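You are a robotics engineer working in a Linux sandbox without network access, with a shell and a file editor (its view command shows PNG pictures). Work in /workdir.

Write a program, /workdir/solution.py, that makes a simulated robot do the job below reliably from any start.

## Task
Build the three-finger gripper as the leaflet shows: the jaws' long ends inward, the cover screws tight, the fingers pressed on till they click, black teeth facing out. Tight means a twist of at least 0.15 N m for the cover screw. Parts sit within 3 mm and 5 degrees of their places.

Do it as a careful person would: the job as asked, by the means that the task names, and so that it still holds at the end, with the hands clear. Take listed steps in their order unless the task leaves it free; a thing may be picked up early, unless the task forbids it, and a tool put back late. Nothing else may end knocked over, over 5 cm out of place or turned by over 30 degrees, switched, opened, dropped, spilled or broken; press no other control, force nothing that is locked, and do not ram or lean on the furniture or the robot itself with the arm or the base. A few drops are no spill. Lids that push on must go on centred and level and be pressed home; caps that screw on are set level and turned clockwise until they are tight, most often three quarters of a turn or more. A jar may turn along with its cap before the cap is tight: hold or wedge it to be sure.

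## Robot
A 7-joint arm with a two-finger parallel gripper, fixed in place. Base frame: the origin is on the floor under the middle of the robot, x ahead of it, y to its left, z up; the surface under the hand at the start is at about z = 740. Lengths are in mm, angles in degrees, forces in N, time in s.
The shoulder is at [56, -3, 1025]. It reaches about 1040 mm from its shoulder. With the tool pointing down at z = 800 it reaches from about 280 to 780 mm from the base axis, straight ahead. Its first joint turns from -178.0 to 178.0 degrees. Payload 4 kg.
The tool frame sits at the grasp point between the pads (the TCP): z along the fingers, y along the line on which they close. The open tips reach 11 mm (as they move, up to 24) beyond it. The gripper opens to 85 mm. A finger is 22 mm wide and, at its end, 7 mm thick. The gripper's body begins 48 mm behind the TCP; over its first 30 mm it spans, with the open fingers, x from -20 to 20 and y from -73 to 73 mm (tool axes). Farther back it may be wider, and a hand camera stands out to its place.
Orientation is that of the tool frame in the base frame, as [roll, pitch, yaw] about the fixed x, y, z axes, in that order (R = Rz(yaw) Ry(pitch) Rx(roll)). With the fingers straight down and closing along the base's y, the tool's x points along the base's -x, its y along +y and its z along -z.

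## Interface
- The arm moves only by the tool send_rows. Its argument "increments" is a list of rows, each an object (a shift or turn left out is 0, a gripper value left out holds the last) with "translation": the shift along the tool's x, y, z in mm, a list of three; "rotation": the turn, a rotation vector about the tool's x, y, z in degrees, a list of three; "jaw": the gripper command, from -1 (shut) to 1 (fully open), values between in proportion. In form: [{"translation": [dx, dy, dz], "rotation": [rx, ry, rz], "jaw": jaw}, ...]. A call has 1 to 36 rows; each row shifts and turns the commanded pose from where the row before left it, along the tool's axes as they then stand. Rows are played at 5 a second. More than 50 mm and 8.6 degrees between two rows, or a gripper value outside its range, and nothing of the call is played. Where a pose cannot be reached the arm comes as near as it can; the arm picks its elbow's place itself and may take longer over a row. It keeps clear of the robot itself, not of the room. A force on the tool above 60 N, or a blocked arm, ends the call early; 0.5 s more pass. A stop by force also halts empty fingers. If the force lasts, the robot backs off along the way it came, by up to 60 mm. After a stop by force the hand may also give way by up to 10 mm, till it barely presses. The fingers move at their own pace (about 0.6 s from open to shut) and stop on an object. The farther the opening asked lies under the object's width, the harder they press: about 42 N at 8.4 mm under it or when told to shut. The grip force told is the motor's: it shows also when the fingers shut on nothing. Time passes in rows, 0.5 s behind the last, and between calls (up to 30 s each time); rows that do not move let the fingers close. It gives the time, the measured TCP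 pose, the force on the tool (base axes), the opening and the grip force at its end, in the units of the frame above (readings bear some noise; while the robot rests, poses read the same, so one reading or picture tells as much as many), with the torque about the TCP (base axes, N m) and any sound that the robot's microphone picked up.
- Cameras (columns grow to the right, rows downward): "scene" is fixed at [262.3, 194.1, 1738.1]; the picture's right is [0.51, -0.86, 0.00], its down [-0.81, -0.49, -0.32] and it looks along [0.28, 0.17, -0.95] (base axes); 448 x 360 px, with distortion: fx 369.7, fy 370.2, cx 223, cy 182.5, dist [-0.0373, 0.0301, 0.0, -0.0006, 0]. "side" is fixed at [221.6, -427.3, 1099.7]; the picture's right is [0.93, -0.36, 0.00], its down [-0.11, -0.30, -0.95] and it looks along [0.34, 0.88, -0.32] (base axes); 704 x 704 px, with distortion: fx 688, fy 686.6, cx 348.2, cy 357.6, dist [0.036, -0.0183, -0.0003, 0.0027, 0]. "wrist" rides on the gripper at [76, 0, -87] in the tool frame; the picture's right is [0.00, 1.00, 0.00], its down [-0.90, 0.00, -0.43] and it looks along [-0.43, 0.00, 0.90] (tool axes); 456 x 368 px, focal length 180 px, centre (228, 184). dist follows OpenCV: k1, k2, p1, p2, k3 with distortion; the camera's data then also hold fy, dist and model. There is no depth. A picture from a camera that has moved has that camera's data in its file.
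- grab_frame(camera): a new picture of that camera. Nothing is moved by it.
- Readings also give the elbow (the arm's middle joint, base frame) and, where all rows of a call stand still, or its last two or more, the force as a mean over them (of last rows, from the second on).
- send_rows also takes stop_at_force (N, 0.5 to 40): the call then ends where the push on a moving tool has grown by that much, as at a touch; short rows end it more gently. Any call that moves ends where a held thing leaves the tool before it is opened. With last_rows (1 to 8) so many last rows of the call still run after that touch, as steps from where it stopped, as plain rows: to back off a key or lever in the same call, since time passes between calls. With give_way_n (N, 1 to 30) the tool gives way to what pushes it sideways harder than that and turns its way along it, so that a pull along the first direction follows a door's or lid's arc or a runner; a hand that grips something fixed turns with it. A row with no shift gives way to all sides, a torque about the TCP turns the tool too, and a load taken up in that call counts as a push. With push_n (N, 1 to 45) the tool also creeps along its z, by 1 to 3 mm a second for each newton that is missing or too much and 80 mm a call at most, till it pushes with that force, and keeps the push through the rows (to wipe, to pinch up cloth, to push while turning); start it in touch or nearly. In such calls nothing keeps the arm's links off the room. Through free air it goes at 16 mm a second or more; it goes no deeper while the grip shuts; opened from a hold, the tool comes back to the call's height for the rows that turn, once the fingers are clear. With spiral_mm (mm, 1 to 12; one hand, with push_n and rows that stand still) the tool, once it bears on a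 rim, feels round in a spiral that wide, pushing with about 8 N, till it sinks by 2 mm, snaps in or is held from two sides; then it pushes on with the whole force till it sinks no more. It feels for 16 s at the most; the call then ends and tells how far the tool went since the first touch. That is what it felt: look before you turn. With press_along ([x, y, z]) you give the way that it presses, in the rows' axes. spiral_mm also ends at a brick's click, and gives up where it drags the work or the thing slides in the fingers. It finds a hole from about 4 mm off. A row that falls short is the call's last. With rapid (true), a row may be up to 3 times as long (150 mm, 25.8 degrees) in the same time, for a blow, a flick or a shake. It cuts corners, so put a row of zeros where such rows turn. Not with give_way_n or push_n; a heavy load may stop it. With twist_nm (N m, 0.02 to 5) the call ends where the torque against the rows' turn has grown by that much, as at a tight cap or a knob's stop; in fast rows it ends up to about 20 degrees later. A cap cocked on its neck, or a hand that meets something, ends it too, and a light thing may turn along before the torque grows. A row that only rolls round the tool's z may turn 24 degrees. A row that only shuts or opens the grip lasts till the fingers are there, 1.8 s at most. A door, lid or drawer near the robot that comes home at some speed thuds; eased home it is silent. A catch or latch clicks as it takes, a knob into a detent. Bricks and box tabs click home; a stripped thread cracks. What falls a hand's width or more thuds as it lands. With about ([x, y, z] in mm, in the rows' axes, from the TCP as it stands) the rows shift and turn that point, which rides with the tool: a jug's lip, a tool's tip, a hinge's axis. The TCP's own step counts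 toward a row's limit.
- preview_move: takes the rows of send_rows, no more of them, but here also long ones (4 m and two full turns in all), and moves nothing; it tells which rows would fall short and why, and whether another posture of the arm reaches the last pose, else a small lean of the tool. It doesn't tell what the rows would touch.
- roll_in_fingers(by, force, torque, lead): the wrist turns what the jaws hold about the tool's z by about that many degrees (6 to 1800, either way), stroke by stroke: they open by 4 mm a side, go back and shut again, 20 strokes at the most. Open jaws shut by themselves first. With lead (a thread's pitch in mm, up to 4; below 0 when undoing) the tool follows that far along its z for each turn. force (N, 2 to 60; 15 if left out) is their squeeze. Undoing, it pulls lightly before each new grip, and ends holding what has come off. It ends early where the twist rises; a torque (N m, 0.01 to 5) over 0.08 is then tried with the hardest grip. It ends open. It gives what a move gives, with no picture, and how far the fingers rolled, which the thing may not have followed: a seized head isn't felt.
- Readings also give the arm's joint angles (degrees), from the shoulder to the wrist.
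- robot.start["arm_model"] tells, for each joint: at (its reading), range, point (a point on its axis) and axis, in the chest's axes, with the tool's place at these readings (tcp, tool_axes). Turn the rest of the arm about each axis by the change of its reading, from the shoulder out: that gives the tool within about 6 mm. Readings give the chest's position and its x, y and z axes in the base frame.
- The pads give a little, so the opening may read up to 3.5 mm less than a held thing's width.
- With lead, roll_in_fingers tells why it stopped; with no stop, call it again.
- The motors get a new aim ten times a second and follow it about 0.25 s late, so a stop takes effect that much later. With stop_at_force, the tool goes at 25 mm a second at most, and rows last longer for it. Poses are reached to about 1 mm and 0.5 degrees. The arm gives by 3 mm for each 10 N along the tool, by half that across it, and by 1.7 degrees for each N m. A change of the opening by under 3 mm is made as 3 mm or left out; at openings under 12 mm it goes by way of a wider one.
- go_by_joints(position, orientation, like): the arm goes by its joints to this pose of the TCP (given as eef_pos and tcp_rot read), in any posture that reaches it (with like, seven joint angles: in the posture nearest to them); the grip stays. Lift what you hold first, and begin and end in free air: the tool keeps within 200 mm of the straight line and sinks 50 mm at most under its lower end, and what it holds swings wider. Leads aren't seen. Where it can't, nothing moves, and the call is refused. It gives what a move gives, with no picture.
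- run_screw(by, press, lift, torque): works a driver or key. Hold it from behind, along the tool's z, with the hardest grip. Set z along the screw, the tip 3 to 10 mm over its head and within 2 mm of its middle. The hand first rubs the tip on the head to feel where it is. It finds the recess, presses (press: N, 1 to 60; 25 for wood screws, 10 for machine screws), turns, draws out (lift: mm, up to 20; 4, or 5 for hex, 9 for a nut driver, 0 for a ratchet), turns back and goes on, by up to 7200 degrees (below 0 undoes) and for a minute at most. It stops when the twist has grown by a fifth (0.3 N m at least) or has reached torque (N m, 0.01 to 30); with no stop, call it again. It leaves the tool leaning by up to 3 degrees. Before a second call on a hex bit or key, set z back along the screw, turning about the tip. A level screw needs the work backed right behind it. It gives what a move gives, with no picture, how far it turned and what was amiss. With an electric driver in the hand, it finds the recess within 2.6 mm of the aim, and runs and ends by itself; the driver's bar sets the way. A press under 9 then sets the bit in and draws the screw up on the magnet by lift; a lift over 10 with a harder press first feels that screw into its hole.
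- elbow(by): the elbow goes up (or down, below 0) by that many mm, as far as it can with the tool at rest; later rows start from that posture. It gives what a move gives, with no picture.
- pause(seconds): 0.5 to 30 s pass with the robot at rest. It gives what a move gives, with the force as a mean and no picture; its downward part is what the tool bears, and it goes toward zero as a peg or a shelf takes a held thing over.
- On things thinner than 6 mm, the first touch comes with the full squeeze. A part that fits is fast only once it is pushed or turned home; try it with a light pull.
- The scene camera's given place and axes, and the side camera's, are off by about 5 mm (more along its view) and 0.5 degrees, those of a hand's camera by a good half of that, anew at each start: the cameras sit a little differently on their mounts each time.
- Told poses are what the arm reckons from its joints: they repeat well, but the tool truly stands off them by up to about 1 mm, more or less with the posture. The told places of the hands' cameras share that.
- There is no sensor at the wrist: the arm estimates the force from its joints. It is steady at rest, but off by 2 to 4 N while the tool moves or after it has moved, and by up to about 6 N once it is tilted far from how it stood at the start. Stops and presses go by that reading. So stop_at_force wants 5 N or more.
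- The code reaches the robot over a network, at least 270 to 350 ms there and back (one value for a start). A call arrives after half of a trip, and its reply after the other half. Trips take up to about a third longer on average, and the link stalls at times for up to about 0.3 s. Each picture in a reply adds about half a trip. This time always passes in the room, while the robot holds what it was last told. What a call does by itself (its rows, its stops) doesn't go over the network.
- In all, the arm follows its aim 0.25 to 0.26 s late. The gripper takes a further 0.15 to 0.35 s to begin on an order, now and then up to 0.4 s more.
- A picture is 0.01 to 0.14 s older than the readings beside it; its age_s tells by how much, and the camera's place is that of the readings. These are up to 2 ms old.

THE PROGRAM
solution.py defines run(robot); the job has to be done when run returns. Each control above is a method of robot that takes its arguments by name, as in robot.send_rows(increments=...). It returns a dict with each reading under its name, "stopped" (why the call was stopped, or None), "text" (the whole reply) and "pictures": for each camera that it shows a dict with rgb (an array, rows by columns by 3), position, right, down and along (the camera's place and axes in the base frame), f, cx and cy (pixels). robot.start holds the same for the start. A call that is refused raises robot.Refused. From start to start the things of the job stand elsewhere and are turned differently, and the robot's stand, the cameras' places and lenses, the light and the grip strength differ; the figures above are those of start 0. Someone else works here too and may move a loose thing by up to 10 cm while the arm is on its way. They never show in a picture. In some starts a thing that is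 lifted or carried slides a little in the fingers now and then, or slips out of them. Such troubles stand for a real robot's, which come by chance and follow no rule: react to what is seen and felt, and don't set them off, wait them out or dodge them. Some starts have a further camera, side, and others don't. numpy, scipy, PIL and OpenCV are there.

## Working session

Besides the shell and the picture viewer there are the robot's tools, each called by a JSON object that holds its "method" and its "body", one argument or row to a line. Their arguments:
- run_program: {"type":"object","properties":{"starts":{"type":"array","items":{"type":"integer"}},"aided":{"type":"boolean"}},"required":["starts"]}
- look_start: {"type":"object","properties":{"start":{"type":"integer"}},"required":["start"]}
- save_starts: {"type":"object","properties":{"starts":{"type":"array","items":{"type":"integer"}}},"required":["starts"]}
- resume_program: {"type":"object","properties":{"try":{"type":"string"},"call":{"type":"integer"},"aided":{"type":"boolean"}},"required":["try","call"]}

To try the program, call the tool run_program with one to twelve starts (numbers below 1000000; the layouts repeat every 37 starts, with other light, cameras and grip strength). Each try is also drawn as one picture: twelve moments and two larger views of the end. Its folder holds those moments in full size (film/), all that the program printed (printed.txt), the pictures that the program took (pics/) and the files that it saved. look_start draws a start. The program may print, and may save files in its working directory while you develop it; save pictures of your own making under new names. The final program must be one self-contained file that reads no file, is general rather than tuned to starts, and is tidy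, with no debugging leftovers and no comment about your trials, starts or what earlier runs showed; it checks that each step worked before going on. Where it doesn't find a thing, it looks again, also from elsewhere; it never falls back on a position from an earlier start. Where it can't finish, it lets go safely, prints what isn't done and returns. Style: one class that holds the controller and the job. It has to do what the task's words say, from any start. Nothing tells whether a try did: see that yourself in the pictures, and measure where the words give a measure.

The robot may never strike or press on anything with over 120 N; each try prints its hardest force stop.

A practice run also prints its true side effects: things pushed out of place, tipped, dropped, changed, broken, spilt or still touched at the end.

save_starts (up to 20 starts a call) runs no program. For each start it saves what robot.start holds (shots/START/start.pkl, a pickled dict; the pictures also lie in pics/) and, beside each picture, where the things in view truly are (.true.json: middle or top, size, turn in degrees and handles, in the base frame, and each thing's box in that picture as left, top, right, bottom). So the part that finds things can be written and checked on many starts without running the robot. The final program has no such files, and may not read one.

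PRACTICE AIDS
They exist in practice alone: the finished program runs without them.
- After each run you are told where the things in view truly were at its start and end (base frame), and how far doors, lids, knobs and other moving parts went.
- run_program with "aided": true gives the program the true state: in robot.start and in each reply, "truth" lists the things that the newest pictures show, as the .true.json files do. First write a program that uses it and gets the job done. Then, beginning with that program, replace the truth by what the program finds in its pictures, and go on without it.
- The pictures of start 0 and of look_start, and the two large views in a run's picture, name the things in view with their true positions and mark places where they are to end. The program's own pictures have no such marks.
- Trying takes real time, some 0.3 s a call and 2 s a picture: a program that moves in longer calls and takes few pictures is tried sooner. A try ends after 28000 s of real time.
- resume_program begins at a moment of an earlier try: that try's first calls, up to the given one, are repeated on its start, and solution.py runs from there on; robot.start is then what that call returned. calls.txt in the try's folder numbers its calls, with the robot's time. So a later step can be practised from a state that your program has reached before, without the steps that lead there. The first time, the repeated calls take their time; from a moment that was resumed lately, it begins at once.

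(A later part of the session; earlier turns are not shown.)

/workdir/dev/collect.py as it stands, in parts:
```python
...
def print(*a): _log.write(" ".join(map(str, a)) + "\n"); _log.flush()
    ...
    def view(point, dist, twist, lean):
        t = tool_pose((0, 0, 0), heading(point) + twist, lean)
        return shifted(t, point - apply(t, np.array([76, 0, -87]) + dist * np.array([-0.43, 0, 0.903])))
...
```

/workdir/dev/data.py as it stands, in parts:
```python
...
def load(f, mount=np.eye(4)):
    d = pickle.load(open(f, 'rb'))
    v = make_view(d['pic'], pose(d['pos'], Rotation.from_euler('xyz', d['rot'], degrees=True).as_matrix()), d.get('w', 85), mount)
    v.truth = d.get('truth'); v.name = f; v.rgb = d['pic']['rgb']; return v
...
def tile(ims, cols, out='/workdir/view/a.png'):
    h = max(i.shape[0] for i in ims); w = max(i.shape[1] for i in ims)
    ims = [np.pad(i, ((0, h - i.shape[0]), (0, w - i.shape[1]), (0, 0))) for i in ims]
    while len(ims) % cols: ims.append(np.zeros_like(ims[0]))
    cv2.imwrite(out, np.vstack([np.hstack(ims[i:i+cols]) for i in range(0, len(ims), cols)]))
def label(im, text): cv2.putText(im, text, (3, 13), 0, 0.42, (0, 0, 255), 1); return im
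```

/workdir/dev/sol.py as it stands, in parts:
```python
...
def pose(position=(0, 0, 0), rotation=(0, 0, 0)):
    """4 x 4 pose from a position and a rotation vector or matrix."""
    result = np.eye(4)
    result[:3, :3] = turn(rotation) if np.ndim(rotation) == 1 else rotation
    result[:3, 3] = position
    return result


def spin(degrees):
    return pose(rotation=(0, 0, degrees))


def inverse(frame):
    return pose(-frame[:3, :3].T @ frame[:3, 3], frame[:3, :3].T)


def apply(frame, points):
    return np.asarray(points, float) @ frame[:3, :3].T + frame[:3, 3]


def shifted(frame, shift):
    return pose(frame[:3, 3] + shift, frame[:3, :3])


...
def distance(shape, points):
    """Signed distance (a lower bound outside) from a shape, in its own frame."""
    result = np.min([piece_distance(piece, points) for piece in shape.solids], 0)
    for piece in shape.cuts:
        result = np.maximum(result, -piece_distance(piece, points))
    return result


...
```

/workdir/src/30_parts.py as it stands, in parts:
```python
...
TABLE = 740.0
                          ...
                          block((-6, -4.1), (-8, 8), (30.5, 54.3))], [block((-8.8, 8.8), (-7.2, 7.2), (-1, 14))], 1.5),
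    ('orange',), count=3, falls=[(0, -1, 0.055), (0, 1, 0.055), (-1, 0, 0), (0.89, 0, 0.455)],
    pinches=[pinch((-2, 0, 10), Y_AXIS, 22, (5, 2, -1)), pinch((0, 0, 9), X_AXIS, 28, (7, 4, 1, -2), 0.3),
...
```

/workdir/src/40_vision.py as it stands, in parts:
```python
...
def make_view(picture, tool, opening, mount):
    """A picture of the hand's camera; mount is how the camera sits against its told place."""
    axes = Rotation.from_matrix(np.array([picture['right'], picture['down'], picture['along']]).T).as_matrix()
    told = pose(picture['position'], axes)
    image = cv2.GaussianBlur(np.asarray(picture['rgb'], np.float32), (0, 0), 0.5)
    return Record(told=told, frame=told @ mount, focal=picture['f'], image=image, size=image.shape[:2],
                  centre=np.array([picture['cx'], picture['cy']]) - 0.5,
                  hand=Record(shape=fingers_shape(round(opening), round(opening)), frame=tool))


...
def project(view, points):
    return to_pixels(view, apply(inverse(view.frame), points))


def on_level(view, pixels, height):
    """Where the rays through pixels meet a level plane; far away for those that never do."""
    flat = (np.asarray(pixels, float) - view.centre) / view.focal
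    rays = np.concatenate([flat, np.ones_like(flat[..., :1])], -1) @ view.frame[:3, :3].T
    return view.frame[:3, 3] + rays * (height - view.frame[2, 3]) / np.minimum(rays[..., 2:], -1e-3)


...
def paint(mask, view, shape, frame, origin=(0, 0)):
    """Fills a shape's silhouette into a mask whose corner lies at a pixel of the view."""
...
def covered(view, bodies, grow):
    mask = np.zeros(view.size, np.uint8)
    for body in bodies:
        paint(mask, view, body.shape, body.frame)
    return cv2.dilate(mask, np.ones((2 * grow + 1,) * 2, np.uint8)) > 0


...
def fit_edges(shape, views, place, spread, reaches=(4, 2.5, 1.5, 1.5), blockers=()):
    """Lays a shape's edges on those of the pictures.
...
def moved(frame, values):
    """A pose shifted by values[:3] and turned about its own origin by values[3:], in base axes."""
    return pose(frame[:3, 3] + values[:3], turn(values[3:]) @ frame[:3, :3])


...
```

```bash
cd /workdir && cat dev/collect.py dev/data.py dev/t3.py dev/t5.py dev/build.py dev/show.py
```

```text
import pickle
_log = open("log.txt", "w")
def print(*a): _log.write(" ".join(map(str, a)) + "\n"); _log.flush()
def reading(r): return pose(r['eef_pos'], Rotation.from_euler('xyz', r['tcp_rot'], degrees=True).as_matrix())
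def run(robot):
    S = Record(aim=reading(robot.start), last=robot.start, truth={}, n=0)
    rng = np.random.default_rng(int(abs(robot.start['eef_pos'][0]) * 10))
    def go(goal, stride=45, jaw=None, still=2, **kw):
        rows = rows_through(S.aim, path(S.aim, goal, stride)) + [{}] * still
        if jaw is not None: rows[0]['jaw'] = jaw / 42.5 - 1
        for i in range(0, len(rows), 36):
            S.last = robot.send_rows(increments=rows[i:i + 36], **kw)
            if S.last['stopped']: print('STOP', S.last['stopped']); break
        got = reading(S.last); S.aim = goal
        if S.last['stopped'] or np.linalg.norm(got[:3, 3] - goal[:3, 3]) > 3: print('short', (got[:3, 3] - goal[:3, 3]).round(1)); S.aim = got
    def elbow():
        q = np.array(S.last['joint angles']); want = joints_for(S.aim)
        if want is not None and abs(q[2]) > 25:
            t = S.last['t']; S.last = robot.elbow(by=300)
            print('elbow', q.round(), '->', np.round(S.last['joint angles']), 'want', want.round(), 'dt', round(S.last['t'] - t, 1), S.last['stopped'], (reading(S.last)[:3, 3] - S.aim[:3, 3]).round(1))
    def snap(name):
        g = robot.grab_frame(camera='wrist')
        pickle.dump({'pic': g['pictures']['wrist'], 'truth': g.get('truth'), 'pos': S.last['eef_pos'], 'rot': S.last['tcp_rot'], 'w': S.last['grip_width'], 'q': S.last['joint angles']}, open(f'{S.n:02d}_{name}.pkl', 'wb')); S.n += 1
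        for t in g['truth']:
            key = next((k for k, o in S.truth.items() if o['name'] == t['name'] and np.linalg.norm(np.subtract(o['centre'], t['centre'])) < 5), len(S.truth))
            S.truth[key] = t
    sc = robot.start['pictures']['scene']; p, d = np.array(sc['position']), np.array(sc['along'])
    mid = p + d * (740 - p[2]) / d[2]; az = heading(mid); print('mid', mid.round(), az)
    way = 1 if heading(S.aim[:3, 3]) < az else -1
    for i, a in enumerate(az + way * np.array([-50, -25, 0, 25, 50])):
        goal = from_polar(a, 530, 1050, 0, 10)
        if i == 0:
            try: S.last = robot.go_by_joints(position=goal[:3, 3].tolist(), orientation=Rotation.from_matrix(goal[:3, :3]).as_euler('xyz', degrees=True).tolist(), like=joints_for(goal).tolist()); S.aim = goal
            except robot.Refused as e: print('refused', e)
            print('first', S.last['t'], S.last['joint angles'], joints_for(goal).round())
        go(goal); elbow(); snap('survey')
    T = list(S.truth.values())
    key = np.array([t for t in T if 'key' in t['name']][0]['centre']); m = np.mean([t['centre'] for t in T if 'screw' in t['name']], 0)
    a = heading(m - key) - 90; H = pose(m * (1, 1, 0) + (0, 0, 740), (0, 0, a)) @ pose((-125, 194, 0)); print('H', H[:3, 3], a, len(T))
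    pickle.dump(H, open('H.npy', 'wb'))
    def view(point, dist, twist, lean):
        t = tool_pose((0, 0, 0), heading(point) + twist, lean)
        return shifted(t, point - apply(t, np.array([76, 0, -87]) + dist * np.array([-0.43, 0, 0.903])))
    top = apply(H, (0, 0, 60))
    for tw, le, di in ((-100, 0, 190), (-35, 25, 230), (35, -10, 185), (100, 15, 195)):
        go(view(top, di, tw * way * -1, le)); elbow(); go(S.aim, still=1); snap('housing')
    spot = apply(H @ spin(155), (46, 0, 72 + 24))
    go(tool_pose(spot + (0, 0, 40), heading(spot)), jaw=0); go(tool_pose(spot + (0, 0, 7), heading(spot)), still=2); snap('touch')
    go(tool_pose(spot - (0, 0, 6), heading(spot)), stride=1, still=0, stop_at_force=6); print('touch', S.last['eef_pos'][2] - 24 - 72, S.last['ft_force'])
    pickle.dump(S.last['eef_pos'], open('touch.npy', 'wb'))
    go(shifted(S.aim, (0, 0, 70)))
    for k in sorted(S.truth, key=lambda k: heading(S.truth[k]['centre'])):
        t = S.truth[k]
        if any(n in t['name'] for n in ('leaflet', 'key')) or ('screw' in t['name'] and rng.random() < 0.6): continue
        c = np.array(t['centre']); near = min(np.linalg.norm((c - H[:3, 3])[:2]), np.linalg.norm((c - key)[:2]))
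        h = 860 if near < 140 else 815 if 'piston' not in t['name'] and 'screw' not in t['name'] else 840
        c[2] = 750
        for n in range(40):
            tw = rng.uniform(-110, 110) * 0.9 ** n; le = rng.choice([0, 0, 15]) if n < 3 else min(n * 2, 25)
            g = tool_pose((0, 0, 0), heading(c) + tw, le); g = shifted(g, np.array([*c[:2], h]) - 20 * g[:3, 2])
            if strain(g) < 3 and strain(shifted(g, (0, 0, 885 - h))) < 9: break
        go(shifted(g, (0, 0, 885 - g[2, 3] + 5)), jaw=rng.choice([25, 45, 65, 85]), still=0); elbow(); go(g); snap(t['name'].split()[-1])
        go(shifted(S.aim, (0, 0, 890 - S.aim[2, 3])), still=0)
    print('end', S.last['t'])
import sys, glob, pickle, os
sys.path.insert(0, '/workdir/dev')
from sol import *
np.set_printoptions(precision=2, suppress=True, linewidth=170)
RUNS = sorted(glob.glob('/workdir/runs/013_*') + glob.glob('/workdir/runs/014_*'))
def load(f, mount=np.eye(4)):
    d = pickle.load(open(f, 'rb'))
    v = make_view(d['pic'], pose(d['pos'], Rotation.from_euler('xyz', d['rot'], degrees=True).as_matrix()), d.get('w', 85), mount)
    v.truth = d.get('truth'); v.name = f; v.rgb = d['pic']['rgb']; return v
def overlay(v, bodies, sc=4, box=None, at=None, blockers=None):
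    im = cv2.resize(v.rgb[:, :, ::-1], None, fx=sc, fy=sc, interpolation=cv2.INTER_CUBIC); allp = []
    for b in bodies:
        p, d = seen_edges(v, b.shape, b.frame, [o for o in (bodies if blockers is None else blockers) if o is not b]); px = project(v, apply(b.frame, p)); allp.append(px)
        for q in (px + 0.5) * sc - 0.5: cv2.circle(im, tuple(np.round(q * 8).astype(int)), 6 if sc > 2 else 3, (0, 255, 0), -1, cv2.LINE_AA, 3)
    if box is None: return im
    c = project(v, apply(bodies[0].frame, bodies[0].shape.centre) if at is None else np.array(at, float)).astype(int)
    lo = np.clip(c - box // 2, 0, np.array(v.size[::-1]) - box); hi = lo + box
    return im[lo[1]*sc:hi[1]*sc, lo[0]*sc:hi[0]*sc].copy()
def tile(ims, cols, out='/workdir/view/a.png'):
    h = max(i.shape[0] for i in ims); w = max(i.shape[1] for i in ims)
    ims = [np.pad(i, ((0, h - i.shape[0]), (0, w - i.shape[1]), (0, 0))) for i in ims]
    while len(ims) % cols: ims.append(np.zeros_like(ims[0]))
    cv2.imwrite(out, np.vstack([np.hstack(ims[i:i+cols]) for i in range(0, len(ims), cols)]))
def label(im, text): cv2.putText(im, text, (3, 13), 0, 0.42, (0, 0, 255), 1); return im
from data import *
cal=pickle.load(open('/workdir/dev/cal.pkl','rb'))
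def truth_frame(t):
    c=np.array(t['centre'],float); n=t['name']; y=t['yaw']
    if 'jaw' in n: return pose((c[0],c[1],740),(0,0,y))@pose((6.3,0,0))
    if 'finger' in n: return pose((c[0],c[1],750.2),(0,0,y))@pose(rotation=(93,0,0))@pose((0,0,-28))
    if 'cover' in n and 'screw' not in n: return pose((c[0],c[1],740),(0,0,y+90))
    if 'screw' in n: return pose((c[0],c[1],762))
    return pose((c[0],c[1],740))
def samples(word,limit=24):
    out=[]
    for r in RUNS:
        m,F=cal[r]
        for f in sorted(glob.glob(r+'/*.pkl')):
            if 'survey' in f: continue
            v=load(f,m)
            for t in v.truth:
                if t['name'].split()[-1]!=word: continue
                T=truth_frame(t); q=apply(inverse(v.frame),T[:3,3]); px=project(v,T[:3,3])
                if inside(v,px,45) and px[1]<200 and np.linalg.norm((T-F)[:2,3])>125: out.append((np.linalg.norm(q),v,T))
    out.sort(key=lambda o:o[0]); return [(v,T) for _,v,T in out[:limit]]
def jaw(P): return make_shape([prism([(P['b'],0),(P['o'],0),(P['o'],P['h']),(P['t'],P['h']),(P['t'],P['h']-P['n']),(P['b'],P['k'])],-P['w'],P['w'],ACROSS_Y),block((-P['px'],P['px']),(-P['py'],P['py']),(P['h'],34))],spacing=1.5)
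def finger(P): return make_shape([block((-14,14),(-11,11),(0,P['h'])),prism([(-14,P['h']),(P['gx'],P['h']),(P['xt'],P['gz']),(-14,P['gz'])],-P['w'],P['w'],ACROSS_Y),block((-14,P['xt']),(-P['w'],P['w']),(P['gz'],56)),block((P['xt'],P['te']),(-P['tw'],P['tw']),(P['t0'],P['t1']))],[block((-P['sx'],P['sx']),(-P['sy'],P['sy']),(-1,14))],1.5)
def piston(P): return make_shape([drum(P['R'],0,P['h']),drum(P['r'],P['h'],65)])
def ring(P): return make_shape([drum(P['R'],0,P['h'])],[drum(P['r'],0,P['h'])])
def cone(P): return make_shape([drum(P['R'],0,P['k']),drum(P['R'],P['k'],14,P['T'])],[drum(P['r'],0,14)],1.5)
def cover(P):
    cuts=[drum(P['r'],0,20)]
    for k in range(3): cuts+=[block((P['w0'],P['w1']),(-P['ww'],P['ww']),(0,6),spin(120*k)),drum(P['hr'],0,6,at=spin(120*k+60)@pose((44,0,0)))]
    return make_shape([drum(P['R'],0,6),drum(P['hub'],6,20)],cuts)
M=dict(jaw=(jaw,dict(b=-23,o=13,h=14,t=-26,n=3,k=3,w=9,px=8,py=6)),
 finger=(finger,dict(h=19.5,gx=2,xt=-6,gz=30,w=8.7,te=-4,tw=7.7,t0=30.5,t1=54,sx=9,sy=7.3)),
 piston=(piston,dict(R=24.5,h=12,r=7)),ring=(ring,dict(R=27.5,h=8,r=8)),cone=(cone,dict(R=19,k=6,T=14,r=7.5)),
 cover=(cover,dict(r=7.7,w0=31,w1=53.5,ww=7.3,hr=4.7,R=60,hub=14.8)))
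if __name__=='__main__':
  ims=[]
  for word in sys.argv[1:]:
    build,P=M[word]; S=samples(word,16)
    def score(P,reaches=(1.5,1.5),keep=False):
        sh=build(P); tot=[]
        for i,(v,T) in enumerate(S):
            r=fit_edges(sh,[v],lambda x,_:moved(T,np.r_[x[:3],0,0,x[3]]),[3,3,.3,4],reaches); tot.append(r.support)
            if keep: S[i]=(v,moved(T,np.r_[r.values[:3],0,0,r.values[3]]))
        return np.mean(tot)
    score(P,(4,2.5,1.5,1.5),True)
    for st in (0.6,0.3):
        best=score(P,keep=True); best=score(P)
        for k in P:
            for d in (st,-st):
                for _ in range(4):
                    s=score({**P,k:P[k]+d})
                    if s<=best+0.001: break
                    best=s; P[k]+=d
    print(word,round(best,2),{k:round(x,1) for k,x in P.items()}); sh=build(P)
    box=dict(cover=160,piston=120,ring=80).get(word,60)
    for v,T in S[:8:2]:
        ims+=[cv2.resize(overlay(v,[Record(shape=sh,frame=T)],6,box),(240,240),interpolation=cv2.INTER_AREA)]
        c=project(v,apply(T,sh.centre)).astype(int); lo=np.clip(c-box//2,0,np.array(v.size[::-1])-box); ims+=[cv2.resize(v.rgb[lo[1]:lo[1]+box,lo[0]:lo[0]+box,::-1],(240,240),interpolation=cv2.INTER_CUBIC)]
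  tile(ims,8,f'/workdir/view/{sys.argv[1]}.png')
from t3 import *
K=dict(jaw=JAW,finger=FINGER,piston=PISTON,ring=RING,cone=CONE,cover=COVER,screw=SCREW)
def bodies_of(v,F):
    return [Record(shape=K[t['name'].split()[-1]].shape,frame=truth_frame(t),kind=K[t['name'].split()[-1]]) for t in v.truth if t['name'].split()[-1] in K]+[Record(shape=HOUSING.shape,frame=F,kind=HOUSING),Record(shape=RACK.shape,frame=F@pose((125,-194,0)),kind=RACK)]
def feats(v):
    L=np.log(v.image+8); return np.stack([L[...,0]-L[...,1],L[...,2]-L[...,1],L.mean(-1)],-1)
if __name__=='__main__':
  rng=np.random.default_rng(0); D={}; W=[]
  for r in RUNS:
    m,F=cal[r]
    for f in sorted(glob.glob(r+'/*.pkl')):
        v=load(f,m); B=bodies_of(v,F); X=feats(v); hand=covered(v,[v.hand],3)
        g=apply(inverse(F),on_level(v,np.stack(np.meshgrid(np.arange(456),np.arange(368)),-1),740))
        free=~hand&~covered(v,B,3)
        wood=free&(g[...,0]>-260)&(g[...,0]<130)&(abs(g[...,1])<480)
        if wood.sum()<3000: continue
        w=np.median(X[wood],0); W.append(w)
        def add(k,mask,n=150):
            x=X[mask]-w
            if len(x): D.setdefault(k,[]).append(x[rng.integers(0,len(x),min(n,len(x)))])
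        add('wood',wood,600); add('near',wood&covered(v,B,6),200)
        for b in B:
            k=(cv2.erode(covered(v,[b],0).astype(np.uint8),np.ones((3,3)))>0)&~hand&~covered(v,[o for o in B if o is not b],1)
            if b.kind is HOUSING:
                body=covered(v,[Record(shape=Record(solids=HOUSING.shape.solids[1:]),frame=F)],2); add('plate',k&~body); add('body',k&covered(v,[Record(shape=Record(solids=HOUSING.shape.solids[1:2]),frame=F)],0))
            else: add(b.kind.name,k)
  D={k:np.vstack(x) for k,x in D.items()}; pickle.dump(D,open('/workdir/dev/col.pkl','wb')); W=np.array(W)
  print('wood abs',np.percentile(W,[0,2,50,98,100],axis=0))
  ims=[]
  for k,x in D.items():
    print(k,np.median(x,0),x.std(0))
    a=np.histogram2d(x[:,1],x[:,0],[100,100],[[-1.3,1.3],[-1.3,1.3]])[0]; b=np.histogram2d(x[:,2],x[:,1]-x[:,0],[100,100],[[-2.6,1],[-2,2]])[0]
    im=np.vstack([cv2.resize((np.log1p(h)/np.log1p(h.max())*255).astype(np.uint8),(260,260),interpolation=0) for h in (a,b)]); im=cv2.applyColorMap(im,cv2.COLORMAP_INFERNO); im[:,130]=im[130]=im[260+188]=90
    ims.append(cv2.putText(im,k,(3,14),0,.5,(255,255,255)))
  tile(ims,6)
import sys, glob
parts = sorted(glob.glob('/workdir/src/*.py'))
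text = '\n\n'.join(open(p).read().rstrip('\n') + '\n' for p in parts)
open('/workdir/dev/sol.py', 'w').write(text)
for tail in sys.argv[1:]: text += '\n\n' + open(tail).read()
open('/workdir/solution.py', 'w').write(text)
print(text.count('\n'), 'lines')
import sys, pickle, cv2, numpy as np
from vis0 import tile
ims=[]
for f in sys.argv[3:]:
    d=pickle.load(open(f,'rb')); im=d['pic']['rgb'][:,:,::-1].copy(); sc=float(sys.argv[2]); im=cv2.resize(im,None,fx=sc,fy=sc,interpolation=cv2.INTER_CUBIC)
    cv2.putText(im,'/'.join(f.split('/')[-2:])[4:-4],(4,14),0,0.45,(0,0,255),1); ims.append(im)
tile(ims,int(sys.argv[1]),'/workdir/view/a.png')
```

```bash
cd /workdir && ls runs runs/014_start0 start0/pics && cd dev && OMP_NUM_THREADS=1 python3 show.py 3 1.3 ../runs/014_start0/0[0-5]*.pkl && python3 -c "
import pickle
d=pickle.load(open('../runs/014_start0/02_survey.pkl','rb'))
for t in d['truth']: print(t)
"
```

```text
runs:
002_start1
004_start0
005_start0
006_start0
007_start0
008_start0
009_start19
010_start19
011_start0
012_start0
013_start1
013_start25
013_start28
014_start0
014_start11
014_start13
014_start14
014_start16
014_start17
014_start19
014_start3
014_start4
014_start6
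014_start7
014_start8

runs/014_start0:
00_survey.pkl
01_survey.pkl
02_survey.pkl
03_survey.pkl
04_survey.pkl
05_housing.pkl
06_housing.pkl
07_housing.pkl
08_housing.pkl
09_touch.pkl
10_jaw.pkl
11_jaw.pkl
12_finger.pkl
13_finger.pkl
14_jaw.pkl
15_finger.pkl
16_piston.pkl
17_cover.pkl
18_ring.pkl
19_cone.pkl
H.npy
calls.txt
film
film.png
log.txt
pics
printed.txt
solution.py
touch.npy

start0/pics:
000_scene.json
000_scene.png
000_side.json
000_side.png
000_wrist.json
000_wrist.png
{'name': 'gripper piston', 'centre': [459.0, 316.0, 772.0], 'size': [49.0, 49.0, 65.0], 'yaw': -107.0, 'tilt': 0, 'foot_top_z': [740.0, 805.0]}
{'name': 'bronze gland ring', 'centre': [456.0, 454.0, 744.0], 'size': [55.0, 55.0, 8.0], 'yaw': -145.0, 'tilt': 0, 'foot_top_z': [740.0, 748.0]}
{'name': 'wedge cone', 'centre': [480.0, 681.0, 747.0], 'size': [38.0, 38.0, 14.0], 'yaw': -31.0, 'tilt': 0, 'foot_top_z': [740.0, 754.0]}
{'name': 'gripper cover', 'centre': [616.0, 577.0, 750.0], 'size': [120.0, 120.0, 20.0], 'yaw': -2.0, 'tilt': 0, 'foot_top_z': [740.0, 760.0]}
{'name': 'base jaw', 'centre': [462.0, 225.0, 757.0], 'size': [39.0, 18.0, 34.0], 'yaw': -91.0, 'tilt': 0, 'foot_top_z': [740.0, 774.0]}
{'name': 'base jaw', 'centre': [359.0, 38.0, 757.0], 'size': [39.0, 18.0, 34.0], 'yaw': -33.0, 'tilt': 0, 'foot_top_z': [740.0, 774.0]}
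{'name': 'base jaw', 'centre': [624.0, 113.0, 757.0], 'size': [39.0, 18.0, 34.0], 'yaw': -92.0, 'tilt': 0, 'foot_top_z': [740.0, 774.0]}
{'name': 'gripper finger', 'centre': [684.0, 424.0, 750.0], 'size': [28.0, 22.0, 56.0], 'yaw': -157.0, 'tilt': 93, 'foot_top_z': [738.0, 763.0]}
{'name': 'cover screw', 'centre': [700.0, 142.0, 773.0], 'size': [13.0, 13.0, 22.0], 'yaw': -90.0, 'tilt': 0, 'foot_top_z': [762.0, 784.0]}
{'name': 'gripper finger', 'centre': [584.0, 205.0, 750.0], 'size': [28.0, 22.0, 56.0], 'yaw': -93.0, 'tilt': 93, 'foot_top_z': [738.0, 763.0]}
{'name': 'cover screw', 'centre': [700.0, 106.0, 773.0], 'size': [13.0, 13.0, 22.0], 'yaw': -90.0, 'tilt': 0, 'foot_top_z': [762.0, 784.0]}
{'name': 'gripper finger', 'centre': [678.0, 268.0, 750.0], 'size': [28.0, 22.0, 56.0], 'yaw': -143.0, 'tilt': 93, 'foot_top_z': [738.0, 763.0]}
{'name': 'cover screw', 'centre': [700.0, 70.0, 773.0], 'size': [13.0, 13.0, 22.0], 'yaw': -90.0, 'tilt': 0, 'foot_top_z': [762.0, 784.0]}
{'name': 'yellow t-handle hex key', 'centre': [700.0, 8.0, 800.0], 'size': [76.0, 18.0, 112.0], 'yaw': 180.0, 'tilt': 0, 'foot_top_z': [744.0, 856.0]}
```

View /workdir/view/a.png

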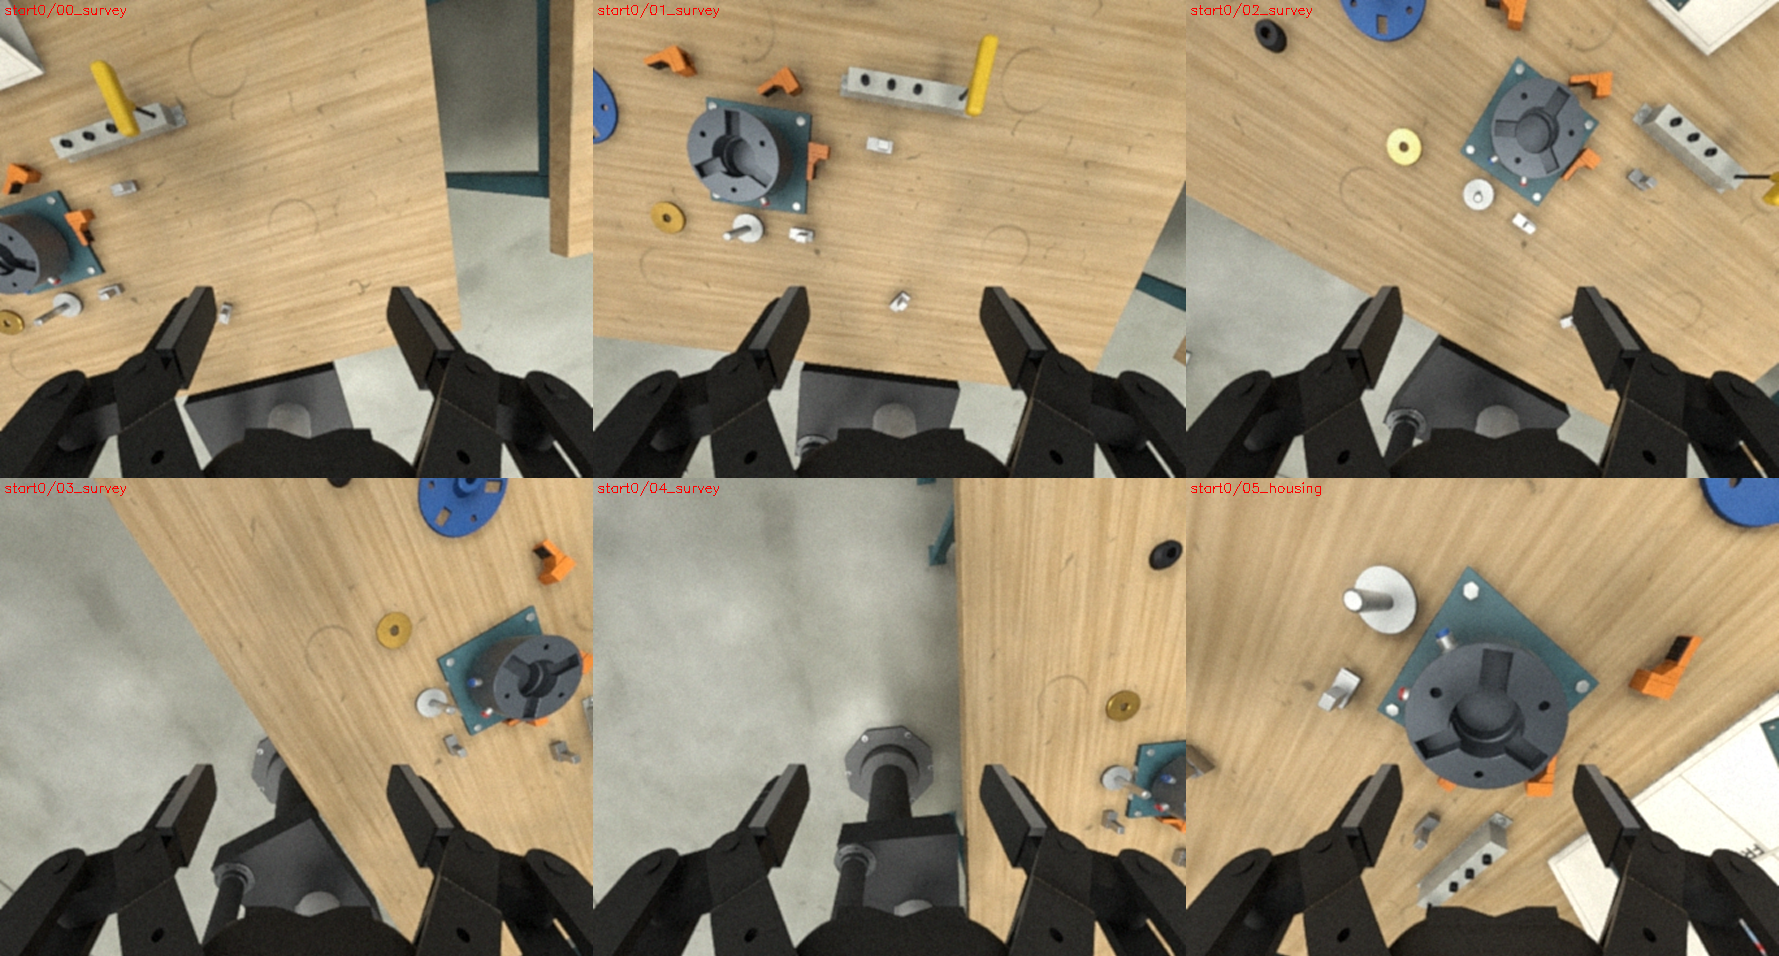

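View /workdir/start0/pics/000_side.png

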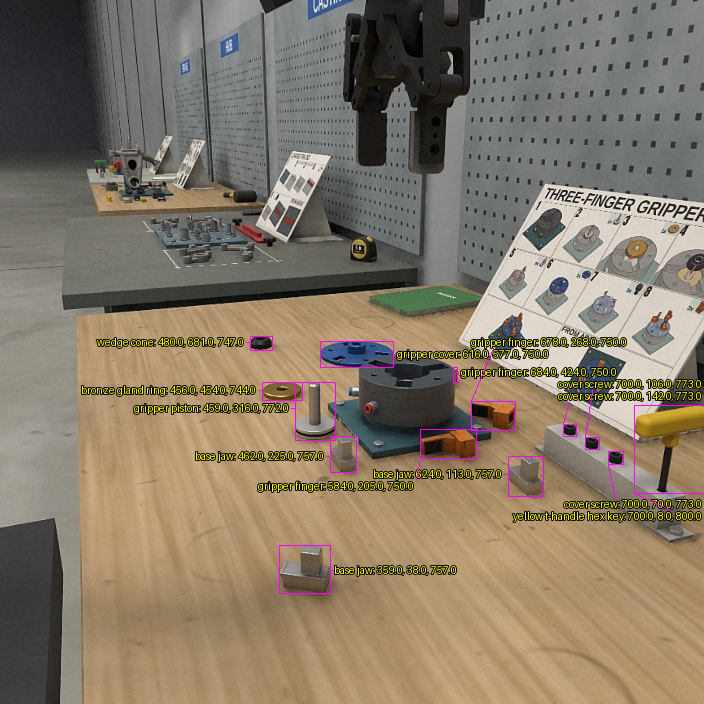

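```bash
cd /workdir && cat > src/50_finding.py <<'EOF'
# ---------------------------------------------------------------- finding things

# Against the bench's wood, in logarithms: red over green, blue over green and brightness; then their spreads.
COLOURS = {
    'wood': ((0, 0, -0.05), (0.02, 0.04, 0.22)),
    'steel': ((-0.12, 0.2, -0.1), (0.05, 0.09, 0.35)),
    'black': ((-0.1, 0.2, -1.3), (0.12, 0.17, 0.4)),
    'blue': ((-0.5, 0.65, -0.4), (0.14, 0.15, 0.35)),
    'teal': ((-0.4, 0.3, -0.55), (0.1, 0.06, 0.3)),
    'orange': ((0.3, -0.3, -0.3), (0.1, 0.15, 0.3)),
    'gold': ((0.03, -0.33, -0.1), (0.07, 0.16, 0.35)),
}


def colour_shares(image):
    """For each colour, how likely each pixel is to show it."""
    red, green, blue = np.log(image + 8).transpose(2, 0, 1)
    tones = np.stack([red - green, blue - green, (red + green + blue) / 3], -1)
    warm = tones[(tones[..., 2] > 4.4) & (tones[..., 1] < -0.1) & (np.abs(tones[..., 0] - 0.12) < 0.16)]
    tones = tones - (np.median(warm, 0) if len(warm) > 500 else (0.12, -0.25, 5.2))
    odds = {name: np.exp(-0.5 * (((tones - middle) / spread) ** 2).sum(-1)) / np.prod(spread) + 1e-30
            for name, (middle, spread) in COLOURS.items()}
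    odds['gold'] += odds['steel'] * (image.max(-1) > 235) * (tones[..., 1] < 0.15)
    total = sum(odds.values())
    return {name: (value / total).astype(np.float32) for name, value in odds.items()}


def make_thing(kind, frame, score=1.0, away=np.inf):
    """A thing in the world; away is the distance that it was seen from."""
    return Record(kind=kind, shape=kind.shape, frame=frame, score=score, away=away)


def middle_of(thing):
    return apply(thing.frame, thing.shape.centre)


def gap_between(first, second):
    return float(np.linalg.norm((middle_of(first) - middle_of(second))[:2]))


def evidence(kind, view, known):
    """Per pixel: whether it is open to view, whether it looks like the kind, and whether it is not bare wood."""
    free = (~covered(view, [view.hand, *known], 1)).astype(np.float32)
    return free, free * sum(view.colours[name] for name in kind.colours), free * (1 - view.colours['wood'])


def window(picture, corner, size):
    """A cut from a picture, with zeros beyond its border."""
    return cv2.warpAffine(picture, np.float32([[1, 0, -corner[0]], [0, 1, -corner[1]]]), tuple(map(int, size)))


def match_silhouette(view, shape, frame, maps, slack=0):
    """Slides a shape's silhouette by some pixels: the best match, the share in view there, and the pose."""
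    pixels = project(view, apply(frame, shape.corners))
    corner = np.floor(pixels.min(0)).astype(int) - 5
    size = np.ceil(pixels.max(0)).astype(int) + 6 - corner
    if size.max() > 2 * max(view.size):
        return 0.0, 0.0, frame
    body = paint(np.zeros(size[::-1], np.uint8), view, shape, frame, corner)
    band = cv2.dilate(body, np.ones((9, 9))) - cv2.dilate(body, np.ones((3, 3)))
    free, alike, other = (cv2.matchTemplate(window(picture, corner - slack, size + 2 * slack), mask.astype(np.float32),
                                            cv2.TM_CCORR) for picture, mask in zip(maps, (body, body, band)))
    area = max(int(body.sum()), 1)
    match = alike / (0.8 * free + 0.2 * area + other)
    best = np.unravel_index(match.argmax(), match.shape)
    middle = apply(frame, shape.centre)
    target = on_level(view, project(view, middle) + np.array(best[::-1]) - slack, middle[2])
    return float(match[best]), float(free[best] / area), shifted(frame, target - middle)


def settle(kind, view, frame, maps, blockers):
    """Refines the place of a thing that rests on something level, and rates it by edges and silhouette."""
    def place(values, _):
        return moved(frame, np.array([*values[:2], 0, 0, 0, values[2]]))

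    away = np.linalg.norm(frame[:3, 3] - view.frame[:3, 3])
    first = np.clip(kind.shape.radius * view.focal / away / 6, 2.5, 7)
    fit = fit_edges(kind.shape, [view], place, (4, 4, 8), (first, 0.7 * first, 1.8, 1.5), blockers)
    match, in_view, _ = match_silhouette(view, kind.shape, place(fit.values, 0), maps)
    thing = make_thing(kind, place(fit.values, 0), (match + fit.support) / 2, away / max(in_view, 0.1) ** 2)
    thing.match, thing.support = match, fit.support
    return thing


def best_at(kind, view, pixel, extent, maps, blockers):
    """The likeliest pose of a kind round a blob of its colour."""
    guesses = []
    for number, rest in enumerate(kind.rests):
        height = TABLE + apply(rest, kind.shape.centre)[2]
        foot = on_level(view, pixel, height) * (1, 1, 0) + (0, 0, TABLE)
        slack = int(max(extent / 2, 0.6 * kind.shape.radius * view.focal / np.linalg.norm(foot - view.frame[:3, 3])))
        for angle in range(0, (kind.period or 1) if abs(rest[2, 2]) > 0.99 else 360, 15):
            guesses.append(match_silhouette(view, kind.shape, pose(foot) @ spin(angle) @ rest, maps, slack))
            if not number and not angle and guesses[0][0] < 0.1:
                return None
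    guesses.sort(key=lambda guess: -guess[0])
    good = [frame for match, in_view, frame in guesses[:12] if match > max(0.35, guesses[0][0] - 0.15) and in_view > 0.4]
    return max((settle(kind, view, frame, maps, blockers) for frame in good), key=lambda thing: thing.score, default=None)


def candidates(kind, view, known, wanted):
    maps = evidence(kind, view, known)
    seeds = (view.colours[kind.colours[0]] * maps[0] > 0.5).astype(np.uint8)
    _, _, boxes, middles = cv2.connectedComponentsWithStats(cv2.morphologyEx(seeds, cv2.MORPH_OPEN, np.ones((2, 2))))
    found = []
    for (_, _, width, height, area), pixel in zip(boxes[1:], middles[1:]):
        point = on_level(view, pixel, TABLE + 10)
        size = kind.shape.radius * view.focal / apply(inverse(view.frame), point)[2]
        if 0.08 * size ** 2 < area < 9 * size ** 2 and area > 8 and wanted(point):
            found.append(best_at(kind, view, pixel, max(width, height), maps, known))
    return [thing for thing in found if thing and thing.score > 0.45]


def find(kinds, view, known, wanted):
    """Things of these kinds on the bench, apart from the known ones, where wanted(point) holds."""
    found = []
    while True:
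        before = len(found)
        fresh = [thing for kind in kinds for thing in candidates(kind, view, [*known, *found], wanted)]
        for thing in sorted(fresh, key=lambda thing: -thing.score):
            if all(distance(other.shape, apply(inverse(other.frame) @ thing.frame, thing.shape.points)).min() > -4
                   and gap_between(thing, other) > 12 for other in found):
                found.append(thing)
        if len(found) == before:
            return found
EOF
python3 - <<'EOF'
import re
p='/workdir/src/40_vision.py'; s=open(p).read()
s=s.replace("""                  centre=np.array([picture['cx'], picture['cy']]) - 0.5,
""","""                  centre=np.array([picture['cx'], picture['cy']]) - 0.5, colours=colour_shares(image),
""")
open(p,'w').write(s)
p='/workdir/src/30_parts.py'; s=open(p).read()
s=s.replace("('orange',), count=3","('orange', 'black'), count=3")
open(p,'w').write(s)
EOF
python3 dev/build.py && cat > dev/t6.py <<'EOF'
from t5 import *
PAL=dict(wood=(120,170,210),steel=(255,255,255),black=(0,0,0),blue=(255,0,0),teal=(128,128,0),orange=(0,80,255),gold=(0,255,255))
def classes(v): return sum(v.colours[k][...,None]*np.array(c) for k,c in PAL.items()).astype(np.uint8)
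if __name__=='__main__':
    ims=[]
    for f in sys.argv[1:]:
        v=load(f); ims+=[label(v.rgb[:,:,::-1].copy(),f[-28:]),classes(v)]
    tile(ims,4)
EOF
cd dev && OMP_NUM_THREADS=1 python3 t6.py ../runs/014_start0/02*.pkl ../runs/014_start3/02*.pkl ../runs/014_start4/06*.pkl ../runs/014_start7/*ring.pkl ../runs/014_start11/01*.pkl ../runs/014_start13/12*.pkl
```

```text
625 lines
```

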